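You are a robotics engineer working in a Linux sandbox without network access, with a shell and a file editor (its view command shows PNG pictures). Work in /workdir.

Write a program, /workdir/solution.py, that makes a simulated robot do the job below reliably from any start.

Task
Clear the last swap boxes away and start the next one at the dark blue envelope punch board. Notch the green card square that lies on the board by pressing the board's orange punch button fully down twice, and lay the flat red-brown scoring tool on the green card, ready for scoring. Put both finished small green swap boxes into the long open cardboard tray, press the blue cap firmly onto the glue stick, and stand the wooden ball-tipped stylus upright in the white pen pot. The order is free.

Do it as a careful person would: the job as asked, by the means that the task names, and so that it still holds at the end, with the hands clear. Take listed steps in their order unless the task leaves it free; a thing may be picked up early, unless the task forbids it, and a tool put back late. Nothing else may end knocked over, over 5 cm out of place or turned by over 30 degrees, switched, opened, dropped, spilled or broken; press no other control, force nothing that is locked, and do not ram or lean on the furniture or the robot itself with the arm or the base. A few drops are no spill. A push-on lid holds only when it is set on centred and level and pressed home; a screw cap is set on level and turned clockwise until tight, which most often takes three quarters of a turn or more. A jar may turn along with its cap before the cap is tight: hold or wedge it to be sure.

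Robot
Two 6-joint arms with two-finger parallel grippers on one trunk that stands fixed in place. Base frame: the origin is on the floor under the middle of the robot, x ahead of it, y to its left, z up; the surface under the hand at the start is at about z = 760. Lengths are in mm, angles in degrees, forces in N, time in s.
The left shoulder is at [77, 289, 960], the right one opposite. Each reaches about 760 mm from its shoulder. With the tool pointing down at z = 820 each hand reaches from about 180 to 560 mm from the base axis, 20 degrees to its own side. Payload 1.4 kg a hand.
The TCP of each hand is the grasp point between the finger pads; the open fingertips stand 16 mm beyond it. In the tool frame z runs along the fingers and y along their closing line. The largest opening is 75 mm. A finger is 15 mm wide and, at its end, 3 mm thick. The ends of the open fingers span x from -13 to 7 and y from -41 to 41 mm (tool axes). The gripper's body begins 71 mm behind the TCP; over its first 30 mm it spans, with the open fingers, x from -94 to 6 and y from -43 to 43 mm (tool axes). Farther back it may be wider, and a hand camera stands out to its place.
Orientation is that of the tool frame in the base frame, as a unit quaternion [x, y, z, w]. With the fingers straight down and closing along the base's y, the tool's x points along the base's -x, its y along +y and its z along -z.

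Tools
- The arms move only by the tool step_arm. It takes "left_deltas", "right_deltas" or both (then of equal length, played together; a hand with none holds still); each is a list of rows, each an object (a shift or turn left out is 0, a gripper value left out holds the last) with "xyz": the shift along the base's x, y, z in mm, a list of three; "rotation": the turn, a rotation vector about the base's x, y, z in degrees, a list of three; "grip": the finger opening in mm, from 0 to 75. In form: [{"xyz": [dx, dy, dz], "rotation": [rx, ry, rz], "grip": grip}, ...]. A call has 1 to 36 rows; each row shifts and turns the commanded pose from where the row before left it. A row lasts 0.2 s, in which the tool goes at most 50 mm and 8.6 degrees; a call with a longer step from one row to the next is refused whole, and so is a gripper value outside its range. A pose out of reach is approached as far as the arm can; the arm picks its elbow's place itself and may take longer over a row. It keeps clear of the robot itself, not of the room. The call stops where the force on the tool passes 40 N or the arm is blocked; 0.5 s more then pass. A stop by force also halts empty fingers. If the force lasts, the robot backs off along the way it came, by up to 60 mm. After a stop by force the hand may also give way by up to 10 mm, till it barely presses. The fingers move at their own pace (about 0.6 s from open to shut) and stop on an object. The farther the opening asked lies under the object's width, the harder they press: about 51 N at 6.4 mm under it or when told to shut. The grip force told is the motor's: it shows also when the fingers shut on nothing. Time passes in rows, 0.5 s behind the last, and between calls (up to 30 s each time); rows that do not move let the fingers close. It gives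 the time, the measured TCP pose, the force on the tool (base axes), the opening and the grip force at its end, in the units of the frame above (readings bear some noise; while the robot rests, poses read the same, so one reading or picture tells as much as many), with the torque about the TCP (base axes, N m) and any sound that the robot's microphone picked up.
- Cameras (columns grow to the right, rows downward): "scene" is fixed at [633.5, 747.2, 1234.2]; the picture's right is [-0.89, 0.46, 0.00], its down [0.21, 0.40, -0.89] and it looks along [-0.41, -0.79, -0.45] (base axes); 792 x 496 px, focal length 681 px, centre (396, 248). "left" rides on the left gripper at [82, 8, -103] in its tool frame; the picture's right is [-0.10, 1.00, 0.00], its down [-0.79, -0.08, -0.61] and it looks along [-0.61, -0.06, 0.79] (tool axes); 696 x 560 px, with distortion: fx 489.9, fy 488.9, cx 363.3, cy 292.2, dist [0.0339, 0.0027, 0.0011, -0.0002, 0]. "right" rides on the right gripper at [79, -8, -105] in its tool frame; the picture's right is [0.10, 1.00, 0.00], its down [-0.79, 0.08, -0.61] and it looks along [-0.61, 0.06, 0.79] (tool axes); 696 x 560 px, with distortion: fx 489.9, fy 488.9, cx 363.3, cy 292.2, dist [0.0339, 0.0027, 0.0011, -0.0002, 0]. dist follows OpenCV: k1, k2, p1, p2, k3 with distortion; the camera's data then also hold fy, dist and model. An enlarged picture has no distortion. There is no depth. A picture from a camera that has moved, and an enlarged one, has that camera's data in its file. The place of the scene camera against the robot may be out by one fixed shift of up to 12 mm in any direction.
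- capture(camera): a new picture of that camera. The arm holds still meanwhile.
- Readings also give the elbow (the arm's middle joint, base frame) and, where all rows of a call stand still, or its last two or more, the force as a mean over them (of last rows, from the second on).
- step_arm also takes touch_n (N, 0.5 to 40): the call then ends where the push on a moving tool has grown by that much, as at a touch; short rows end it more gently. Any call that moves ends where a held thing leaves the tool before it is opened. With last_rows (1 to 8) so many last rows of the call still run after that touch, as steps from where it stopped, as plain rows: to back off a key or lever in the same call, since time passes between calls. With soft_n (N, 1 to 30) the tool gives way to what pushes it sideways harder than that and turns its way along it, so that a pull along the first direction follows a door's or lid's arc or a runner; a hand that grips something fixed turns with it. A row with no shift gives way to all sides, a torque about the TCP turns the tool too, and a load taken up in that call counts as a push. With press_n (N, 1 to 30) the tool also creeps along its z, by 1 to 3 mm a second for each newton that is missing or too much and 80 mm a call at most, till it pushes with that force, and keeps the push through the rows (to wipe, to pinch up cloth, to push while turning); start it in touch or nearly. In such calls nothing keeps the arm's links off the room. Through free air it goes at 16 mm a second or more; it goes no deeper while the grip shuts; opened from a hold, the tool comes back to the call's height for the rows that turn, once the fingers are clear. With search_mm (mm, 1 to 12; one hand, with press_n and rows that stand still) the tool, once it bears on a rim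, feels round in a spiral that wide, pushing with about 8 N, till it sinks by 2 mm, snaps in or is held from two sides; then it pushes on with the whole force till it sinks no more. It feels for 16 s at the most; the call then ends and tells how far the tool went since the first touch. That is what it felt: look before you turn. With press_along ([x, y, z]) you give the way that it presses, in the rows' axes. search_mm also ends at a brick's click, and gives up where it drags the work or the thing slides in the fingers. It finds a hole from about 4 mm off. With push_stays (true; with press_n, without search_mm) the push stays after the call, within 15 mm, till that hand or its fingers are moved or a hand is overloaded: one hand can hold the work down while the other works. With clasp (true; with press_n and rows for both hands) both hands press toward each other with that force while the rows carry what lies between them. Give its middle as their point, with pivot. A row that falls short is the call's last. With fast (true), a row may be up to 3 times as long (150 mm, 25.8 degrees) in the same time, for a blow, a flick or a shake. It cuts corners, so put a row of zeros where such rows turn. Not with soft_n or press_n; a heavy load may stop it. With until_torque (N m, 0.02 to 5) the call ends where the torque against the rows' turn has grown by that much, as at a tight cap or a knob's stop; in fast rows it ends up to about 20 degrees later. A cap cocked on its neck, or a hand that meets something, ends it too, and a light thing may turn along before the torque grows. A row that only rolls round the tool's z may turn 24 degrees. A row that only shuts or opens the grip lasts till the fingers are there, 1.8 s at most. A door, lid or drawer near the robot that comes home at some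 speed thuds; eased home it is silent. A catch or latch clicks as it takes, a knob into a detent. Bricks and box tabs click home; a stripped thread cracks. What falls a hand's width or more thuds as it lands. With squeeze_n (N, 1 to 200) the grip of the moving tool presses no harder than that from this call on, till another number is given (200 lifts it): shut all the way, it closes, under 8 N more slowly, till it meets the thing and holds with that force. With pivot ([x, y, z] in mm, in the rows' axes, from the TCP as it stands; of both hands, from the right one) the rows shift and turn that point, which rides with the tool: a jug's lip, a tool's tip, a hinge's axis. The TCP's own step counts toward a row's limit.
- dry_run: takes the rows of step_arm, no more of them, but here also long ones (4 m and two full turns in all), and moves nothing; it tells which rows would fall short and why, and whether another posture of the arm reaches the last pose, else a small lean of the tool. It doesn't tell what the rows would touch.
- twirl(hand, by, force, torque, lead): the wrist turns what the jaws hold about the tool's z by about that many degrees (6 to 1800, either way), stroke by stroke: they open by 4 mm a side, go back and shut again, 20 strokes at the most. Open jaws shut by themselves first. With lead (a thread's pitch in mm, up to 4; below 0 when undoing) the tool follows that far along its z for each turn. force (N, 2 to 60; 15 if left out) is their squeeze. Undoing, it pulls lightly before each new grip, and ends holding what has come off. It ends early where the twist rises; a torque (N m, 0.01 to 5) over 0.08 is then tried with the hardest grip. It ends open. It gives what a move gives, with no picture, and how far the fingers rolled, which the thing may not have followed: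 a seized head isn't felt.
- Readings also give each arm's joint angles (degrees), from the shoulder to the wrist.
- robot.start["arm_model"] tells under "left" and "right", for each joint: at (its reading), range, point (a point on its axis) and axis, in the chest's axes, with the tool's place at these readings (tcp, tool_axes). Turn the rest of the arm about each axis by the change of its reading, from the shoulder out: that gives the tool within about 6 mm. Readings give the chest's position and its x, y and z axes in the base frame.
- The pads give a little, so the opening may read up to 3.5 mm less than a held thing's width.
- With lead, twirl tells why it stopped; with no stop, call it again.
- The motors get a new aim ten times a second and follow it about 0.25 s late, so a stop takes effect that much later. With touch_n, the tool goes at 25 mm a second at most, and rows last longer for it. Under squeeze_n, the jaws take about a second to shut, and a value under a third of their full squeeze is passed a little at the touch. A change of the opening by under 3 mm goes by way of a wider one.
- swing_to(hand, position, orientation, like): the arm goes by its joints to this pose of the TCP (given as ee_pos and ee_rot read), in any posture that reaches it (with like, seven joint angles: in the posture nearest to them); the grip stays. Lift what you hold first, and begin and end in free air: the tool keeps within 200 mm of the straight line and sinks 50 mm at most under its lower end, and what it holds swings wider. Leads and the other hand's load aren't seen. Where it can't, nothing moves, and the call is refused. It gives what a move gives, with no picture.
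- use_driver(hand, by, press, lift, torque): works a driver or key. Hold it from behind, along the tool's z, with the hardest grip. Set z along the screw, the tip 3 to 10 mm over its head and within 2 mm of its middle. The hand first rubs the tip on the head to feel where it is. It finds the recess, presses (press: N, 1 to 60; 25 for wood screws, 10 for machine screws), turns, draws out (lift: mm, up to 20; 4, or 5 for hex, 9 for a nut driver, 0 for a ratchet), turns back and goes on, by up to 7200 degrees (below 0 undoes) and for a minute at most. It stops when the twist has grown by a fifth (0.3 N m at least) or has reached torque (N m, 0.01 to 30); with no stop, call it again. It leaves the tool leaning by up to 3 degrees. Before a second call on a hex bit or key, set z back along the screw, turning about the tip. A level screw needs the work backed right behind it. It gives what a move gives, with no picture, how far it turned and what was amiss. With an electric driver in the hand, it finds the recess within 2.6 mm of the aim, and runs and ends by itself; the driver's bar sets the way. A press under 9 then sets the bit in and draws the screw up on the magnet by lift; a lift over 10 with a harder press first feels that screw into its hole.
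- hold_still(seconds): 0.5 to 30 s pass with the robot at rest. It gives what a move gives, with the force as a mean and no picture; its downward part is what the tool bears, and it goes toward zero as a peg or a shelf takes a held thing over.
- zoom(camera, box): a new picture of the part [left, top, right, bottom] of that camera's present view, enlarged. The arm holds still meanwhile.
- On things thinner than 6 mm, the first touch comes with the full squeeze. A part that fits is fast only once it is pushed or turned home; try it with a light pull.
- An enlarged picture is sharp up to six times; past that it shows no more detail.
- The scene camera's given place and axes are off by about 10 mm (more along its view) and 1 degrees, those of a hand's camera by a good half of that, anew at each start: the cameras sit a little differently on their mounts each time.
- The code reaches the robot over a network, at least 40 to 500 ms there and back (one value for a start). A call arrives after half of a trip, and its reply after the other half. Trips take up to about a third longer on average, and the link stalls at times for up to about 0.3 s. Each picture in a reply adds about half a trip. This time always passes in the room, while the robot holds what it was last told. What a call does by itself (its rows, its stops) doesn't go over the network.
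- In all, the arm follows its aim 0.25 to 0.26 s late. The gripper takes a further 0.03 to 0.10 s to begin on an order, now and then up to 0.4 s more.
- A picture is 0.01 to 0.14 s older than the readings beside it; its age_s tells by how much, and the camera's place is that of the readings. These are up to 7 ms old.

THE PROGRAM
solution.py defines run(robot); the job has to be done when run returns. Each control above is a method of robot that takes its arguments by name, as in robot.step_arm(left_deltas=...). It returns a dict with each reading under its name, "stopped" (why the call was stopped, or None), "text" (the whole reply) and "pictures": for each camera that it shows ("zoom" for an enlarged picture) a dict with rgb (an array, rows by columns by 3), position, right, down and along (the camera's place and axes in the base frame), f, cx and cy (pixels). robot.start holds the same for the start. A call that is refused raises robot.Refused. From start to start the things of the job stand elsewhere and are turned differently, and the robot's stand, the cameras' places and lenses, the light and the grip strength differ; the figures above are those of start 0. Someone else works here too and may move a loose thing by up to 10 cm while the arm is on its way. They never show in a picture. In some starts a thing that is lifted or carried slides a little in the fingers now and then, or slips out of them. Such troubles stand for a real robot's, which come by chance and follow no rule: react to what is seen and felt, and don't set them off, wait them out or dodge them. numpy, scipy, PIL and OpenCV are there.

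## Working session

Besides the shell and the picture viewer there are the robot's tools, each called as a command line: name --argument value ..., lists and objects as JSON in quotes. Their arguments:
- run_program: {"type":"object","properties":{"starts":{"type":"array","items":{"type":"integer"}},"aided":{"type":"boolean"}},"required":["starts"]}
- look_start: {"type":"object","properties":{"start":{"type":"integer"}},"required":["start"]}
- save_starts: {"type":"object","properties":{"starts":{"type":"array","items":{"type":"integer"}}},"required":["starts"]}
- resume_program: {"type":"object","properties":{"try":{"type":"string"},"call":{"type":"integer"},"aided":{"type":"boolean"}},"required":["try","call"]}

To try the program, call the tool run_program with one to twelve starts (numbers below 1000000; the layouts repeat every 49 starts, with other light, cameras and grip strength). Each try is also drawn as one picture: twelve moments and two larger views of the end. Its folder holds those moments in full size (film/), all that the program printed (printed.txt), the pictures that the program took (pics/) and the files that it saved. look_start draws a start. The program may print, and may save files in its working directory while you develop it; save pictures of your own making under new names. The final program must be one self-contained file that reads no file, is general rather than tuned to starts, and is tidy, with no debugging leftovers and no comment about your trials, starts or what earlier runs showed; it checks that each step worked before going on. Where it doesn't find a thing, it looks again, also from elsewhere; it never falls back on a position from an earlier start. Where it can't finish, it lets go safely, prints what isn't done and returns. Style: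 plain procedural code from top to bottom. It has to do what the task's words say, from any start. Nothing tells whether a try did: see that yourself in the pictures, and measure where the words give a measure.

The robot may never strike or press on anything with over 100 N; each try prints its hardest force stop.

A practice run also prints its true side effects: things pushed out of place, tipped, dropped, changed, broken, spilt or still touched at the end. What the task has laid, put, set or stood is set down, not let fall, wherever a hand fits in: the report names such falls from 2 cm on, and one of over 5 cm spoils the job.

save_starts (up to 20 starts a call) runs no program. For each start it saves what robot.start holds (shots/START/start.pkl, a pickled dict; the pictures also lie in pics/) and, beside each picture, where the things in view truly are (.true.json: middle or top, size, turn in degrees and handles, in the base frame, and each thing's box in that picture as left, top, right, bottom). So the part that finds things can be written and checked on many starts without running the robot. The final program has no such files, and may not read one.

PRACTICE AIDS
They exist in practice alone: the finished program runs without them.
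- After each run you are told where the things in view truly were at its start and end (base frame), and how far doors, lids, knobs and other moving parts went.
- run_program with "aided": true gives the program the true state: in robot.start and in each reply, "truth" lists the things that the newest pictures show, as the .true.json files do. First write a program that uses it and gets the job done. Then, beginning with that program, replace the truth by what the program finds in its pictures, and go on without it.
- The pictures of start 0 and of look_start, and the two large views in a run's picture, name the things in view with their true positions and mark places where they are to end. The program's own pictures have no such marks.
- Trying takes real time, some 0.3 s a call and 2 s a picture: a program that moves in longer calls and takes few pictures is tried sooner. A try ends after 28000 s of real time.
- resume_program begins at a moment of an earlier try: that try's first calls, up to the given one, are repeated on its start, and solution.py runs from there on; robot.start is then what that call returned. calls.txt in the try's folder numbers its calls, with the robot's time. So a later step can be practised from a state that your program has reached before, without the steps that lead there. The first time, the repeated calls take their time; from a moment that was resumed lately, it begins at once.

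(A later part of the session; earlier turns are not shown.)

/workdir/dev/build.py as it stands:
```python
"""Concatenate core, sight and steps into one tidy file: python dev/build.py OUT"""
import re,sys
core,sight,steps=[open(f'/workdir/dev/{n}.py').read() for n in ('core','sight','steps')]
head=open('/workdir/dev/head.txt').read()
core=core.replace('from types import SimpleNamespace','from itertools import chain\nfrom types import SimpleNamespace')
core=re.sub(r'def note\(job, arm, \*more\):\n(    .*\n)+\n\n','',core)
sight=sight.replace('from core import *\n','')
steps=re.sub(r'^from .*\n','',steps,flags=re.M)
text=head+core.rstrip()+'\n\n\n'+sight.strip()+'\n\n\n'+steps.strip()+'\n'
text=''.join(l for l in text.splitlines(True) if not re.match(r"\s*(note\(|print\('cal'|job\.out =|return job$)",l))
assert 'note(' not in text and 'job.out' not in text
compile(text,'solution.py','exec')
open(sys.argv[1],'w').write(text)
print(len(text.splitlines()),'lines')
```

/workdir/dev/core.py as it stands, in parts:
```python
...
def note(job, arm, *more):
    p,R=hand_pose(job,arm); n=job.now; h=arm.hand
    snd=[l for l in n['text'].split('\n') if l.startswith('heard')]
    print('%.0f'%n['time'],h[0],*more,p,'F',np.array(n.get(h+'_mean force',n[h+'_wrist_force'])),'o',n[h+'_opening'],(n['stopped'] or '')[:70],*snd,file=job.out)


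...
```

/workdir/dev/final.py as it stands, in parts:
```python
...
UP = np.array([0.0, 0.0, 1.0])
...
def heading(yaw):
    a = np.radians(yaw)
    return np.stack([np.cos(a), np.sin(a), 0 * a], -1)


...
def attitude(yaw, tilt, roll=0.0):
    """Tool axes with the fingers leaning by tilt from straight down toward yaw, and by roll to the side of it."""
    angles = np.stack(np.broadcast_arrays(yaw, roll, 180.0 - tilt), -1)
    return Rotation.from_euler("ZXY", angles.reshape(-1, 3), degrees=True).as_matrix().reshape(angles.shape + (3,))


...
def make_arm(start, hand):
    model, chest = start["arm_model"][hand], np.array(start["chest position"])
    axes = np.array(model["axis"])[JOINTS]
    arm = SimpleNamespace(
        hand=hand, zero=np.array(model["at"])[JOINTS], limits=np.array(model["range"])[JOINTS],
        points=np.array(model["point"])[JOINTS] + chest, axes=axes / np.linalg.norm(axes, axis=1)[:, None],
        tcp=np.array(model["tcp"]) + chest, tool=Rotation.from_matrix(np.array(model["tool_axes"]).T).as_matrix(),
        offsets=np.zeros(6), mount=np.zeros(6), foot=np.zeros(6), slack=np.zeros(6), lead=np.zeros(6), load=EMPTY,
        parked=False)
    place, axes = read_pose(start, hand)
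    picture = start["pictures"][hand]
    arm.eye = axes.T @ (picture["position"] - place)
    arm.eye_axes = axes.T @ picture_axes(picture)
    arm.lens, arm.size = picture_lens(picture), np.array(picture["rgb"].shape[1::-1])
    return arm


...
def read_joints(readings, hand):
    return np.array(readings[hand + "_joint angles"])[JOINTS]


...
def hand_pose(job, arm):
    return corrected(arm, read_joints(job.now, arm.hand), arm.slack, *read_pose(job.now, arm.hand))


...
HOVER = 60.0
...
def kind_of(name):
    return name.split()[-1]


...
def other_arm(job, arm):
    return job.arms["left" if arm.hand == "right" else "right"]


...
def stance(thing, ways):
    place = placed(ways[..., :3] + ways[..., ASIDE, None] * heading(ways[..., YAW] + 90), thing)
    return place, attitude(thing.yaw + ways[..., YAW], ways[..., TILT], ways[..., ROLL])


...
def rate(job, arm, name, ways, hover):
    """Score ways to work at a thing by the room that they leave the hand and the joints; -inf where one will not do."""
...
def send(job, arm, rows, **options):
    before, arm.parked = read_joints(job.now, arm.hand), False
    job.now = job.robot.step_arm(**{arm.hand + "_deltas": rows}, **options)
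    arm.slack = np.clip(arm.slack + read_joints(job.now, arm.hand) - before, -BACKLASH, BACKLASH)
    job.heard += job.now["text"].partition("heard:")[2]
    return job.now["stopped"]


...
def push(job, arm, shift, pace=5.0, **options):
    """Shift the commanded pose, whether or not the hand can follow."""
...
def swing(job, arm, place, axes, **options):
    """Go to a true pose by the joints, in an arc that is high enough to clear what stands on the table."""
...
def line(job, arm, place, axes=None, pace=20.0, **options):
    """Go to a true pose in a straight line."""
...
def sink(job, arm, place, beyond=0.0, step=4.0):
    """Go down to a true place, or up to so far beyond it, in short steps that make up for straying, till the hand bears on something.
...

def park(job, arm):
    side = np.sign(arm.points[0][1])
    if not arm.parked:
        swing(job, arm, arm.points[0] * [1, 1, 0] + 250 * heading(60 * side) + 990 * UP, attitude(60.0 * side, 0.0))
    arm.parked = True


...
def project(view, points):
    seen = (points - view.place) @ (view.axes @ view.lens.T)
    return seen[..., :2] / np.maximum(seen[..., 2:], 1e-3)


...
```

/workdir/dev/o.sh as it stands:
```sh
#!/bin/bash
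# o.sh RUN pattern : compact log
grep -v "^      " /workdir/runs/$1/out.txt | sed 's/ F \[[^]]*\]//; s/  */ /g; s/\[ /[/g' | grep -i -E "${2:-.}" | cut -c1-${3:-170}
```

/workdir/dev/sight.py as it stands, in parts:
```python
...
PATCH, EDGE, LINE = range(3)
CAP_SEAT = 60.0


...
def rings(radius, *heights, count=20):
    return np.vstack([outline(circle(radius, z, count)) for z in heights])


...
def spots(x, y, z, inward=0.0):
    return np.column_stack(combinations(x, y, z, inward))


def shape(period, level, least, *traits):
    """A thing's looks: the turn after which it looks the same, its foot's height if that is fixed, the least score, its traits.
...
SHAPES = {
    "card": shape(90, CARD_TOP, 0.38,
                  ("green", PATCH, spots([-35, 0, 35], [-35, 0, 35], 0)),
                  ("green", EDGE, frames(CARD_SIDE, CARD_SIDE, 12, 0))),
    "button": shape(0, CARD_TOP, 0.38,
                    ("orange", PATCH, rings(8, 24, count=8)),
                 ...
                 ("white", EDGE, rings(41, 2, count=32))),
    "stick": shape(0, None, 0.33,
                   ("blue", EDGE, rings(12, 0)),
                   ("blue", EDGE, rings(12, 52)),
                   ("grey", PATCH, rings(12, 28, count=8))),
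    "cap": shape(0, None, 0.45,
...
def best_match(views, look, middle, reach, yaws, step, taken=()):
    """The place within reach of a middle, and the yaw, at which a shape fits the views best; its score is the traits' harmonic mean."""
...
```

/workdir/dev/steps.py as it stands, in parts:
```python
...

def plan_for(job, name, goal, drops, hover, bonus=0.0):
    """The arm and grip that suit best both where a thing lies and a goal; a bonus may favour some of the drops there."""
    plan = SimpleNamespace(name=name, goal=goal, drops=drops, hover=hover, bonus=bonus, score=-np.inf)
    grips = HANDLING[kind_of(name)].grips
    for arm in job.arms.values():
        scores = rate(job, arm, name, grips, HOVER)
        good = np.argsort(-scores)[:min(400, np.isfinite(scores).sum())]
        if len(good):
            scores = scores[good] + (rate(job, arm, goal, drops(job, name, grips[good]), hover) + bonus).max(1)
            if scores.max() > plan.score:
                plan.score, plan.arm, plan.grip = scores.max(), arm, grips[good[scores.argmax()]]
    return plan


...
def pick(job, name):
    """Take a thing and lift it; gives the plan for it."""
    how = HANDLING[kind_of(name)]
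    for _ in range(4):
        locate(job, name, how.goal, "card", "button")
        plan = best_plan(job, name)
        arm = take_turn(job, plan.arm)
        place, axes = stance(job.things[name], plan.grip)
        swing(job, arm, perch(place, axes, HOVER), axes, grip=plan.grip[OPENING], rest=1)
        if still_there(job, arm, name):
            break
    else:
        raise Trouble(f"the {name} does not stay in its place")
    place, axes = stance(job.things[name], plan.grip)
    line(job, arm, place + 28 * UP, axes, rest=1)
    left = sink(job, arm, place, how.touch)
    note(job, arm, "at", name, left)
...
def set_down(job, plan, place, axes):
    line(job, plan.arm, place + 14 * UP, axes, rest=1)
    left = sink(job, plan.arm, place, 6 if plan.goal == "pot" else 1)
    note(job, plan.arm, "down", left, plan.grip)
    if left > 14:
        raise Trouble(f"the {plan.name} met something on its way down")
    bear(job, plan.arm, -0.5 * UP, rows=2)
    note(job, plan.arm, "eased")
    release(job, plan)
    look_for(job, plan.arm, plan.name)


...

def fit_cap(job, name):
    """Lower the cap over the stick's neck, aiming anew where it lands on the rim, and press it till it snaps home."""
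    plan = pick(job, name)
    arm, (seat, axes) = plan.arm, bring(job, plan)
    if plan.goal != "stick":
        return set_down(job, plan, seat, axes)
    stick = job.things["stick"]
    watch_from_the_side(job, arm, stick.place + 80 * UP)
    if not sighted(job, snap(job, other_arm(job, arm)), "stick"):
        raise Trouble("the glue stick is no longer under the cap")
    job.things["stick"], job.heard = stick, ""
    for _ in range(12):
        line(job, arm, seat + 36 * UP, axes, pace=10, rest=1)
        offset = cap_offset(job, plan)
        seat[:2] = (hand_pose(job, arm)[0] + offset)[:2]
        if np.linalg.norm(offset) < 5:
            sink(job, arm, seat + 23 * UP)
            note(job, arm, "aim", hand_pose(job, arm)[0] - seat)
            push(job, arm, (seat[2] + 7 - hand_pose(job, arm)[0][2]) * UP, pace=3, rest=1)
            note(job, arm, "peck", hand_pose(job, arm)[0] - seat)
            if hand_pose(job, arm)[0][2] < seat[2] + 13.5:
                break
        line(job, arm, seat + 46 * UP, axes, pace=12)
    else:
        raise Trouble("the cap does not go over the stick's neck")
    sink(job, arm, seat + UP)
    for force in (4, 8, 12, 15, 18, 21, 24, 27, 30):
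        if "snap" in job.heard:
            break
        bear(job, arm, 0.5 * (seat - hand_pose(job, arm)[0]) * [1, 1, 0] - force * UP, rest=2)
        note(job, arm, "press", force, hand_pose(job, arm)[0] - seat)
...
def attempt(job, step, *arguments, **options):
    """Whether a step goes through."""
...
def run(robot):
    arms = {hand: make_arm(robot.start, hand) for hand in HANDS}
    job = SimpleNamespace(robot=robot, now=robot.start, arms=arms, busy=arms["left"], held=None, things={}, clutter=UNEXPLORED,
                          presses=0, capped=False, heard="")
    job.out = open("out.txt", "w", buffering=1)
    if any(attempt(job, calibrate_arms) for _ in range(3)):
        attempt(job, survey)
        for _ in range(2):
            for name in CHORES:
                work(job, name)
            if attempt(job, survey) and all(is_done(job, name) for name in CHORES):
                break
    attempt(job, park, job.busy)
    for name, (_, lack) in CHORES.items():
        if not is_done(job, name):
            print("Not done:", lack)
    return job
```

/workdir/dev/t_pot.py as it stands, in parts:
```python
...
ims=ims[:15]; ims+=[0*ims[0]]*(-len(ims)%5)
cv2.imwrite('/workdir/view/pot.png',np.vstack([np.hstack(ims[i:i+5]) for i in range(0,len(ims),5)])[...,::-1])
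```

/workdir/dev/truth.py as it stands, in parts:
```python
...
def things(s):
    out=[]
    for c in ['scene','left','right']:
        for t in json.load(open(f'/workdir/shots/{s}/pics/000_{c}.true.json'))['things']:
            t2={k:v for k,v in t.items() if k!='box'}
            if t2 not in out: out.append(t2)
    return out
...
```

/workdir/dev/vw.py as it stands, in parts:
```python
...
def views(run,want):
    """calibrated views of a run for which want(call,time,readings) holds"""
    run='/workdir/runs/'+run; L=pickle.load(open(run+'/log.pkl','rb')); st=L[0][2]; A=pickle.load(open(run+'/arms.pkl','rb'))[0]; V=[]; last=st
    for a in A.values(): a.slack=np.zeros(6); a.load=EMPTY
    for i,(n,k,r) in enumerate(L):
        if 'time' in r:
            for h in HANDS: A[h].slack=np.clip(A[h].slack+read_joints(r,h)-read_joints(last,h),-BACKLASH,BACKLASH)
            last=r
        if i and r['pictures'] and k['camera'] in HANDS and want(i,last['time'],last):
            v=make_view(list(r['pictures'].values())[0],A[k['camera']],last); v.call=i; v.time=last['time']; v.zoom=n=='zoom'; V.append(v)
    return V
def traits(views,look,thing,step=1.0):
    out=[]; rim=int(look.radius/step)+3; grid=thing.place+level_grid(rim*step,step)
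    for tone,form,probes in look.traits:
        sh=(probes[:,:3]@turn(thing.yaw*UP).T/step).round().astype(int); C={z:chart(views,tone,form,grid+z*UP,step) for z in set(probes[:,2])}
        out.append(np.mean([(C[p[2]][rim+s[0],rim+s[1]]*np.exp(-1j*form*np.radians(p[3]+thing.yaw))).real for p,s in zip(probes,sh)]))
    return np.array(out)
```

```bash
cd /workdir && dev/o.sh 046_start66 "." 150 | awk '$1>=315 && $1<=380' | sed 's/\] \[[^]]*\] o/] o/'; echo; dev/o.sh 046_start8 "." 150 | awk '$1>=240 && $1<=400' | sed 's/\] \[[^]]*\] o/] o/'; echo;  dev/o.sh 046_start60 "." 150 | awk '$1>=260 && $1<=460' | grep -v "press\|side\|aim\|in hand" | sed 's/\] \[[^]]*\] o/] o/'; grep -A10 survey runs/046_start8/out.txt | head -24 | cut -c1-60
```

```text
318 l sighted cap [499.5 -69. 764. ] [-1. 2.5 0. ] 0 0.72 [469.3 -53.2 854.2] o 41.4 
334 l at cap -1.5772021932812095 [494.3 -65.5 790.3] o 41.4 
336 l shut cap [-4.5 2.6 27.9 330. 30. 0. 0. 41.5 0. ] o 24.4 
341 l sighted stick [500. 14.5 764. ] [0.5 0. 0. ] 0 0.48 [420.8 70.8 999.4] o 24.4 
350 r side 0.8734496307111619 320.0 [0.5 0.7 -0.5] o 75.1 
350 r sighted stick [498. 10. 764.] [-2. -4.5 0. ] 0 0.63 [412.6 -113. 964.5] o 75.1 
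352 l cap in hand [4.5 -0.6 26.5] [7.4 -0. 24.8] cap [503.3 13. 862. ] stick [500.7 14.7 764. ] o 24.4 
359 l aim [0.2 -1.4 24.2] o 24.4 
362 l peck [6.3 -4.7 16.9] o 24.4 
366 l cap in hand [4.1 -0.9 26.7] [7.4 -0. 24.8] cap [501.6 14.1 861.1] stick [501.2 14. 764. ] o 24.4 
374 l aim [0.2 0.3 23. ] o 24.4 
377 l peck [0.2 -0. 7.8] o 24.4 

240 l shut second box [0. 5.5 21.8 270. 24. 0. 0. 70. -0. ] o 53.0 
245 l sighted tray [335. 349. 760.] [0. -2. 0.] 2 0.57 [313.7 331. 1002.4] o 53.0 
256 l down 2.76803537197668 [0. 5.4 21.1 270. 24. 0. 0. 70. 0. ] o 53.0 
257 l eased [300.8 387.6 788.1] o 53.0 
264 l sighted second box [306.1 385.1 764. ] [0.5 0. -3. ] 1 0.55 [255.2 376.8 1001.5] o 74.8 
301 r survey 
354 l survey 
385 r sighted cap [550. -73. 764.] [-1.5 -0.5 0. ] 0 0.67 [517.9 -82.8 855. ] o 41.0 
397 r at cap -0.16269882374581357 [545.3 -75. 791.6] o 41.0 
399 r shut cap [-5.2 -1.9 27.8 20. 33. 0. 0. 41.5 0. ] o 24.5 

260 l shut second box [0. 2. 19.7 270. 0. 0. 0. 70. -0. ] o 52.6 
266 l sighted tray [297. 331.5 760. ] [4. -4.5 0. ] -2 0.46 [274.1 351.5 1002.8] o 53.0 
277 l down -0.8453720778584284 [0. 1.8 18.4 270. 0. 0. 0. 70. 0. ] o 53.0 
278 l eased [268.4 296.8 781.8] o 53.0 
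284 l sighted second box [267. 299.9 764. ] [-3. 2.5 0.6] -1 0.65 [223.3 304.6 997.4] o 75.0 
326 r survey 
357 l sighted cap [498. -68. 764.] [-1.5 2.5 0. ] 0 0.71 [468. -51.9 851.1] o 41.7 
370 l at cap -0.06482352371210709 [493.8 -65.4 791.8] o 41.7 
372 l shut cap [-4.5 2.6 27.9 330. 30. 0. 0. 41.5 0. ] o 24.3 
377 l sighted stick [498.5 15. 764. ] [-1. 0. 0.] 0 0.42 [420.8 71. 993.6] o 24.3 
385 r sighted stick [496.5 13.5 764. ] [-2. -1.5 0. ] 0 0.60 [415.6 -115.5 970. ] o 74.8 
394 l peck [0.4 -0.9 8.3] o 24.3 
404 l eased [-0.1 -0.3 0.2] o 24.3 
416 l sighted cap [499.7 14.4 824. ] [3. -3. -0.3] -0 0.73 [408. 81.1 1014.9] o 74.3 
426 r sighted stylus NO [275.3 -273.5 838.5] o 23.1 
430 r sighted stylus [210. -330. 760.] [-13. -69. 0.] -2 0.91 [216.7 -266.1 982.2] o 75.0 
433 r sighted stylus [210. -330. 760.] [0. 0. 0.] 0 0.89 [202.9 -336.4 982.3] o 75.0 
438 r sighted stylus NO [260.3 -345.4 838. ] o 22.9 
441 r sighted stylus [210.5 -330. 760. ] [0.5 0. 0. ] 0 0.90 [213.1 -331.2 922.6] o 74.7 
456 r at stylus 0.5761391761432151 [244.3 -339.9 779.2] o 22.9 
459 r shut stylus [-35.5 0. 18.6 180. -18. 0. 0. 23. -0. ] o 7.1 
122 l survey 
      card [337.   50.  768.7] 0 0.82 
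      button [400.   45.5 768.7] 0 0.50 
      tray [335. 351. 760.] 132 0.72 
      pot [ 353. -177.  760.] 0 0.49 
      cap [551.  -72.5 764. ] 0 0.56 
      first box [553.5 213.5 764. ] 90 0.55 
      second box [553. 123. 764.] 90 0.51 
      tool [ 250.5 -214.   760. ] 261 0.75 
      stylus [ 430.5 -301.   760. ] 145 0.80 240 [ 310.7  37
142 l sighted button [400.   47.  768.7] [0.  1.5 0. ] 0 0.5
--
301 r survey 
      card [337.   50.  768.7] -1 0.84 
      button [400.5  45.5 768.7] 0 0.50 
      tray [335. 352. 760.] 133 0.74 
      pot [ 352.5 -177.   760. ] 0 0.49 
      cap [552. -72. 764.] 0 0.56 
      first box [366.  318.5 764. ] 81 0.64 
      second box [306.  383.5 764. ] 64 0.43 
      tool [ 253.5 -211.   760. ] 260 0.75 
      stylus [ 430.5 -301.   760. ] 145 0.80 251 [ 361.8 -38
354 l survey 
      card [336.5  49.5 768.7] -1 0.83 
```

```bash
cd /workdir && cat > dev/t_stick.py <<'EOF'
from vw import *
import re
run=sys.argv[1]; text=open('/workdir/runs/'+run+'/out.txt').read()
p=np.array([float(x) for x in re.search(r'sighted stick \[ *([-\d.]+) +([-\d.]+)',text).groups()]+[764.])
ts=[float(l.split()[0]) for l in text.split('\n') if ' survey' in l]; t0=[float(l.split()[0]) for l in text.split('\n') if ' calibrated' in l][-1]
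V=views(run,lambda i,t,r:t0+1<t<=ts[0]+1); look=SHAPES['stick']; ims=[]
m=best_match(V,look,p-UP,8,[0.],2.0); print(run,len(V),'all %.2f'%m.score,traits(V,look,m),end=' | ')
for v in V:
    px=project(v,p+40*UP)
    if 0<px[0]<696 and 0<px[1]<560:
        m=best_match([v],look,p-UP,8,[0.],2.0); print('%.2f'%m.score,end=' ')
        im=cv2.resize(cv2.getRectSubPix(v.rgb,(130,130),tuple(map(float,px))),(260,260)); cv2.putText(im,'%.2f'%m.score+str(traits([v],look,m)),(2,14),0,0.5,(255,0,0),1); ims.append(im)
print()
if len(sys.argv)>2: cv2.imwrite('/workdir/view/'+sys.argv[2],np.hstack(ims)[...,::-1])
EOF
cd dev; (ulimit -v 3000000; timeout 300 python t_stick.py 046_start8 a.png;  timeout 300 python t_stick.py 046_start60 b.png; for r in 046_start33 046_start36 046_start16 046_start66; do timeout 300 python t_stick.py $r; done); python - <<'EOF'
import cv2,numpy as np
a,b=[cv2.imread('/workdir/view/%s.png'%n) for n in 'ab']; w=max(a.shape[1],b.shape[1])
cv2.imwrite('/workdir/view/a.png',np.vstack([np.pad(i,((0,0),(0,w-i.shape[1]),(0,0))) for i in (a,b)]))
EOF
```

```text
046_start8 12 all 0.33 [0.26 0.23 1.  ] | 0.10 0.10 0.41 0.39 0.10 0.10 0.31 0.33 
046_start60 12 all 0.37 [0.35 0.25 1.  ] | 0.10 0.10 0.36 0.37 0.10 0.10 0.43 0.33 
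046_start33 12 all 0.50 [0.48 0.35 1.  ] | 0.10 0.10 0.56 0.52 0.10 0.10 0.54 0.48 
046_start36 12 all 0.53 [0.5  0.4  0.96] | 0.10 0.10 0.46 0.46 0.10 0.10 0.62 0.39 
046_start16 12 all 0.51 [0.51 0.36 1.  ] | 0.10 0.55 0.54 0.50 0.49 
046_start66 12 all 0.47 [0.49 0.32 0.96] | 0.10 0.52 0.47 0.10 0.10 0.52 0.41 
```

View /workdir/view/a.png

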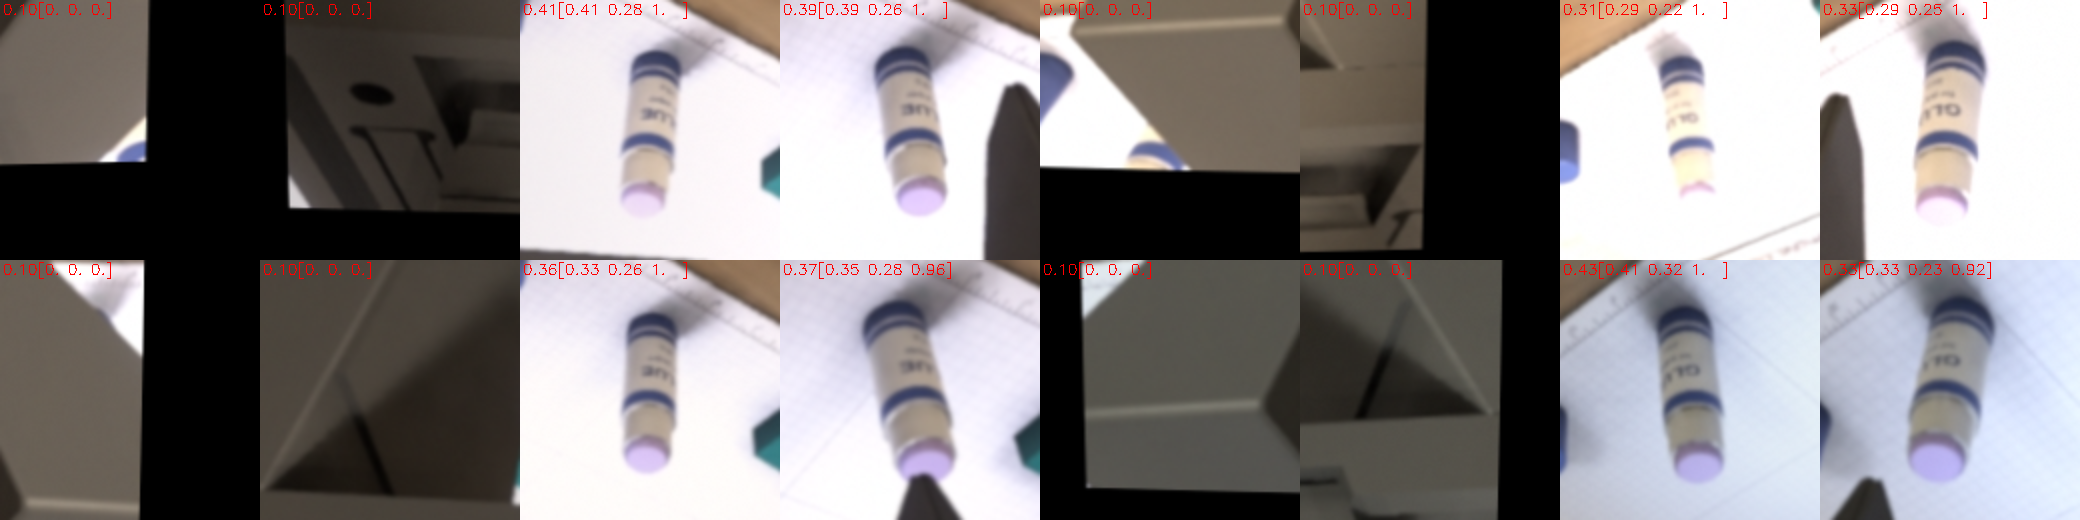

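```bash
cd /workdir/dev && cat mkclut.py; ls -la sv | head -30; free -m
```

```text
from vw import *
import glob
for run in sorted(glob.glob('/workdir/runs/'+sys.argv[1]+'*')):
    run=run.split('/')[-1]
    t1=[float(l.split()[0]) for l in open(f'/workdir/runs/{run}/out.txt') if 'survey' in l][0]
    V=views(run,lambda i,t,r:t1-50<t<=t1+1)[-10:]
    job=SimpleNamespace(held=None); take_stock(job,V)
    for v in V: del v.light,v.red,v.blue
    pickle.dump((V,job.things),open(f'/workdir/dev/sv/{run}.pkl','wb'))
total 243848
drwxr-xr-x 2 agent agent     4096 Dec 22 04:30 .
drwxr-xr-x 4 agent agent     4096 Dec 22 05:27 ..
-rw-r--r-- 1 agent agent 15602433 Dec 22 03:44 033_start1.pkl
-rw-r--r-- 1 agent agent 15602433 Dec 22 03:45 033_start2.pkl
-rw-r--r-- 1 agent agent 15602433 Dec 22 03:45 033_start31.pkl
-rw-r--r-- 1 agent agent 15602433 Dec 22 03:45 033_start38.pkl
-rw-r--r-- 1 agent agent 15602433 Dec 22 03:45 036_start3.pkl
-rw-r--r-- 1 agent agent 15602433 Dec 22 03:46 036_start5.pkl
-rw-r--r-- 1 agent agent 15602433 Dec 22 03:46 036_start51.pkl
-rw-r--r-- 1 agent agent 15602433 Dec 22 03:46 036_start80.pkl
-rw-r--r-- 1 agent agent 15602433 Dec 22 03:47 043_start12.pkl
-rw-r--r-- 1 agent agent 15602433 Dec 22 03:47 043_start26.pkl
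-rw-r--r-- 1 agent agent 15602433 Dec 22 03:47 043_start27.pkl
-rw-r--r-- 1 agent agent 15602433 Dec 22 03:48 043_start28.pkl
-rw-r--r-- 1 agent agent 15602433 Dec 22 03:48 043_start35.pkl
-rw-r--r-- 1 agent agent 15602433 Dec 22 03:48 043_start54.pkl
-rw-r--r-- 1 agent agent 15602433 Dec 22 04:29 044_start76.pkl
-rw-r--r-- 1 agent agent 15602433 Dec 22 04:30 044_start9.pkl
               total        used        free      shared  buff/cache   available
Mem:            3987         400        2150          13        1669        3587
Swap:              0           0           0
```

```bash
cd /workdir/dev && sed -i 's/t1-50<t<=t1+1)\[-10:\]/t1-60<t<=t1+1)[-12:]/' mkclut.py && (ulimit -v 3000000; timeout 500 python mkclut.py 046) && cat > t_marg.py <<'EOF'
from vw import *
import glob
def load(f):
    V,T=pickle.load(open(f,'rb'))
    for v in V:
        logs=np.log(cv2.GaussianBlur(v.rgb.astype(np.float32),(0,0),0.8)+4); v.light,v.red,v.blue=logs[...,1],logs[...,0]-logs[...,1],logs[...,2]-logs[...,1]
    return V,T
def near(radius,z): 
    r=rings(radius,z); return r[r[:,0]<2]
VAR={'old':SHAPES['stick'],
 'half':shape(0,None,.33,('blue',EDGE,near(12,0)),('blue',EDGE,near(12,52)),('grey',PATCH,rings(12,28,count=8))),
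 'patch':shape(0,None,.33,('blue',EDGE,rings(12,0)),('blue',EDGE,rings(12,52)),('grey',PATCH,rings(12,28,count=8)),('blue',PATCH,spots(-11,[-4,0,4],[4,55]))),
 }
if __name__=='__main__':
  for f in sorted(glob.glob('sv/*.pkl')):
    V,T=load(f); p=T['card'].place*[1,1,0]+[214,-35,763]; out=[]
    for n,look in VAR.items():
        t=best_match(V,look,p,10,[0.],2.0); t=best_match(V,look,t.place+UP,5,[0.],0.5)
        w=best_match(V,look,np.array([430,0,763.]),(290,660),[0.],2.0,[p]); 
        out.append('%s %.2f/%.2f %s'%(n,t.score,w.score,(w.place-p)[:2].astype(int)))
    print(f[3:-4],*out,sep='  ')
EOF
(ulimit -v 3000000; timeout 550 python t_marg.py)
```

```text
033_start1  old 0.42/0.19 [  57 -510]  half 0.61/0.23 [  59 -510]  patch 0.45/0.20 [ -9 -90]
033_start2  old 0.54/0.34 [  49 -506]  half 0.73/0.37 [  53 -506]  patch 0.60/0.38 [  49 -506]
033_start31  old 0.48/0.38 [  51 -509]  half 0.65/0.36 [  55 -509]  patch 0.51/0.43 [  53 -509]
033_start38  old 0.46/0.30 [  57 -505]  half 0.64/0.28 [  61 -505]  patch 0.49/0.35 [  57 -505]
036_start3  old 0.49/0.29 [  54 -509]  half 0.67/0.34 [  54 -509]  patch 0.53/0.32 [  54 -509]
036_start5  old 0.44/0.33 [ -28 -522]  half 0.65/0.39 [ -28 -520]  patch 0.50/0.33 [ -28 -520]
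036_start51  old 0.47/0.37 [  48 -503]  half 0.65/0.37 [  52 -505]  patch 0.51/0.40 [  48 -503]
036_start80  old 0.43/0.25 [  49 -509]  half 0.60/0.23 [  55 -509]  patch 0.45/0.28 [  49 -509]
043_start12  old 0.42/0.35 [  53 -508]  half 0.62/0.38 [  55 -508]  patch 0.45/0.40 [  53 -508]
043_start26  old 0.50/0.32 [ -24 -519]  half 0.72/0.38 [ -22 -519]  patch 0.56/0.33 [ -24 -519]
043_start27  old 0.50/0.31 [  51 -504]  half 0.69/0.32 [  55 -504]  patch 0.56/0.32 [  53 -504]
043_start28  old 0.44/0.22 [  51 -510]  half 0.63/0.27 [  53 -508]  patch 0.47/0.23 [  51 -510]
043_start35  old 0.43/0.35 [  51 -515]  half 0.64/0.39 [ -27 -519]  patch 0.47/0.38 [  53 -513]
043_start54  old 0.47/0.26 [ -26 -520]  half 0.68/0.33 [ -24 -520]  patch 0.52/0.27 [ -24 -520]
044_start76  old 0.52/0.36 [  51 -506]  half 0.71/0.36 [  55 -506]  patch 0.57/0.37 [  53 -506]
044_start9  old 0.45/0.36 [  52 -508]  half 0.63/0.40 [  54 -506]  patch 0.49/0.42 [  52 -506]
046_start16  old 0.52/0.28 [  52 -510]  half 0.73/0.36 [  54 -508]  patch 0.59/0.32 [  52 -510]
046_start33  old 0.52/0.33 [  50 -511]  half 0.71/0.33 [  52 -509]  patch 0.57/0.36 [  50 -511]
046_start36  old 0.55/0.33 [  49 -504]  half 0.74/0.32 [  49 -504]  patch 0.61/0.37 [  49 -504]
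046_start60  old 0.42/0.37 [  54 -510]  half 0.59/0.35 [ -35 -530]  patch 0.44/0.41 [  54 -510]
046_start66  old 0.45/0.33 [  55 -508]  half 0.65/0.30 [  57 -508]  patch 0.49/0.40 [  55 -508]
046_start8  old 0.33/0.35 [  49 -509]  half 0.53/0.35 [  53 -509]  patch 0.37/0.39 [  49 -509]
```

```bash
cd /workdir/dev && python - <<'EOF'
s=open('sight.py').read()
old='''    "stick": shape(0, None, 0.33,
                   ("blue", EDGE, rings(12, 0)),
                   ("blue", EDGE, rings(12, 52)),
'''
new='''    "stick": shape(0, None, 0.46,
                   ("blue", EDGE, rings(12, 0)[NEAR_HALF]),
                   ("blue", EDGE, rings(12, 52)[NEAR_HALF]),
'''
assert old in s
s=s.replace(old,new).replace('CAP_SEAT = 60.0\n','NEAR_HALF = slice(5, 16)\nCAP_SEAT = 60.0\n')
open('sight.py','w').write(s)
EOF
cat > t_marg2.py <<'EOF'
from t_marg import *
R={}
for f in sorted(glob.glob('sv/*.pkl')):
    V,T=load(f)
    for n in ('card','tray','pot','cap','first box','tool','stylus'):
        look=SHAPES[kind_of(n)]; yaws=np.arange(0,look.period or 1,look.notch)
        if n not in T: print(f,n,'missing'); continue
        p=T[n].place; taken=[p]+([T['second box'].place] if n=='first box' else [T['card'].place*[1,1,0]+[214,-35,763]] if n=='cap' else [])
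        if n in('card','tray','tool','stylus'): taken+=[p+d*heading(a) for a in range(0,360,45) for d in (30,55)]
        t=best_match(V,look,np.r_[p[:2],look.level or 763.],8,yaws,2.0)
        w=best_match(V,look,np.r_[430,0,look.level or 763.],(290,660),yaws,2.0,taken)
        R.setdefault(n,[]).append((t.score,T[n].score,w.score,*(w.place-T['card'].place)[:2]))
for n,r in R.items():
    r=np.array(r); k=np.argsort(-r[:,2])[:3]
    print(n,'least',SHAPES[kind_of(n)].least,'coarse',np.sort(r[:,0])[:3],'fine',np.sort(r[:,1])[:3],'false',[(round(float(r[i,2]),2),int(r[i,3]),int(r[i,4])) for i in k],'min gap %.2f'%(r[:,0]-r[:,2]).min())
EOF
(ulimit -v 3000000; timeout 570 python t_marg2.py)
```

```text
card least 0.38 coarse [0.84 0.84 0.85] fine [0.78 0.79 0.8 ] false [(0.22, 247, 139), (0.22, 243, 93), (0.21, 247, 98)] min gap 0.64
tray least 0.45 coarse [0.66 0.67 0.7 ] fine [0.71 0.72 0.74] false [(0.62, 219, 483), (0.61, 247, 485), (0.55, 321, 491)] min gap 0.12
pot least 0.22 coarse [0.33 0.33 0.33] fine [0.31 0.31 0.32] false [(0.2, 281, -455), (0.2, 413, -390), (0.2, 410, -393)] min gap 0.17
cap least 0.45 coarse [0.64 0.64 0.66] fine [0.49 0.53 0.54] false [(0.44, 281, -551), (0.44, 174, -545), (0.41, 287, -551)] min gap 0.29
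first box least 0.4 coarse [0.63 0.63 0.63] fine [0.54 0.55 0.55] false [(0.27, 206, 203), (0.25, 425, -386), (0.24, 215, 202)] min gap 0.37
tool least 0.6 coarse [0.73 0.77 0.82] fine [0.75 0.76 0.8 ] false [(0.34, -84, -253), (0.33, 12, -163), (0.32, 210, -412)] min gap 0.48
stylus least 0.57 coarse [0.59 0.6  0.68] fine [0.72 0.76 0.77] false [(0.49, -72, -75), (0.49, -73, -75), (0.48, -71, -76)] min gap 0.15
```

```bash
cd /workdir/dev && python - <<'EOF'
def sub(f,old,new):
    s=open(f).read(); assert s.count(old)==1,(f,old,s.count(old)); open(f,'w').write(s.replace(old,new))
sub('core.py','''def park(job, arm):
    side = np.sign(arm.points[0][1])
    if not arm.parked:
        swing(job, arm, arm.points[0] * [1, 1, 0] + 250 * heading(60 * side) + 990 * UP, attitude(60.0 * side, 0.0))
    arm.parked = True
''','''def park(job, arm, outward=60.0):
    """Hold the hand high, in front of its shoulder and turned outward by that angle."""
    yaw = outward * np.sign(arm.points[0][1])
    if arm.parked != outward:
        swing(job, arm, arm.points[0] * [1, 1, 0] + 250 * heading(yaw) + 990 * UP, attitude(yaw, 0.0))
    arm.parked = outward
''')
sub('core.py','parked=False)','parked=None)')
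sub('core.py','read_joints(job.now, arm.hand), False','read_joints(job.now, arm.hand), None')
sub('steps.py','''    attempt(job, park, job.busy)
''','''    for arm in (job.busy, other_arm(job, job.busy)):
        attempt(job, park, arm, -15.0)
''')
sub('steps.py','''    if left > 14:
''','''    if left > 14 and plan.goal:
''')
sub('steps.py','''def plan_for(job''','''def doubts(job, name, grips):
    """What counts against grips that are like those already tried on a thing where it lies now."""
    tried = [grip for place, grip in job.tried if np.linalg.norm(place - job.things[name].place) < 25]
    return sum(8 * np.exp(-np.abs(grips - grip).sum(1) / 25) for grip in tried)


def plan_for(job''')
sub('steps.py','scores = rate(job, arm, name, grips, HOVER)\n','scores = rate(job, arm, name, grips, HOVER) - doubts(job, name, grips)\n')
sub('steps.py','''    place, axes = stance(job.things[name], plan.grip)
    line(job, arm, place + 28''','''    job.tried.append((job.things[name].place, plan.grip))
    place, axes = stance(job.things[name], plan.grip)
    line(job, arm, place + 28''')
sub('steps.py','presses=0, capped','tried=[], presses=0, capped')
sub('steps.py','''        if np.linalg.norm(offset) < 5:
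            sink(job, arm, seat + 23 * UP)
            note(job, arm, "aim", hand_pose(job, arm)[0] - seat)
            push(job, arm, (seat[2] + 7 - hand_pose(job, arm)[0][2]) * UP, pace=3, rest=1)
            note(job, arm, "peck", hand_pose(job, arm)[0] - seat)
            if hand_pose(job, arm)[0][2] < seat[2] + 13.5:
                break
''','''        if np.linalg.norm(offset) < 5 and goes_over_neck(job, arm, seat):
            break
''')
sub('steps.py','''def fit_cap(job''','''def goes_over_neck(job, arm, seat):
    """Lower the cap; whether it gets past the neck's rim. Where it lands on the rim, the hand strays instead of sinking."""
    above = 23 + sink(job, arm, seat + 23 * UP)
    note(job, arm, "aim", hand_pose(job, arm)[0] - seat)
    for drop in (above - 11, 4):
        push(job, arm, -drop * UP, pace=3, rest=1)
        off = hand_pose(job, arm)[0] - seat
        note(job, arm, "peck", off)
        if off[2] < 13.5 or np.linalg.norm(off[:2]) > 3:
            break
    return off[2] < 13.5


def fit_cap(job''')
EOF
grep -n "tried\|SimpleNamespace(" t_sty.py t_move.py | head; cd .. && python dev/build.py dev/final.py
```

```text
t_sty.py:11:    st=pickle.load(open(f'/workdir/shots/{s}/start.pkl','rb')); job=SimpleNamespace(arms={h:make_arm(st,h) for h in HANDS})
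t_sty.py:33:            job.things[n]=SimpleNamespace(place=(p1+a1@foot)*[1,1,0]+768*UP,yaw=bearing(a1@a0.T@heading(t.yaw)))
1445 lines
```

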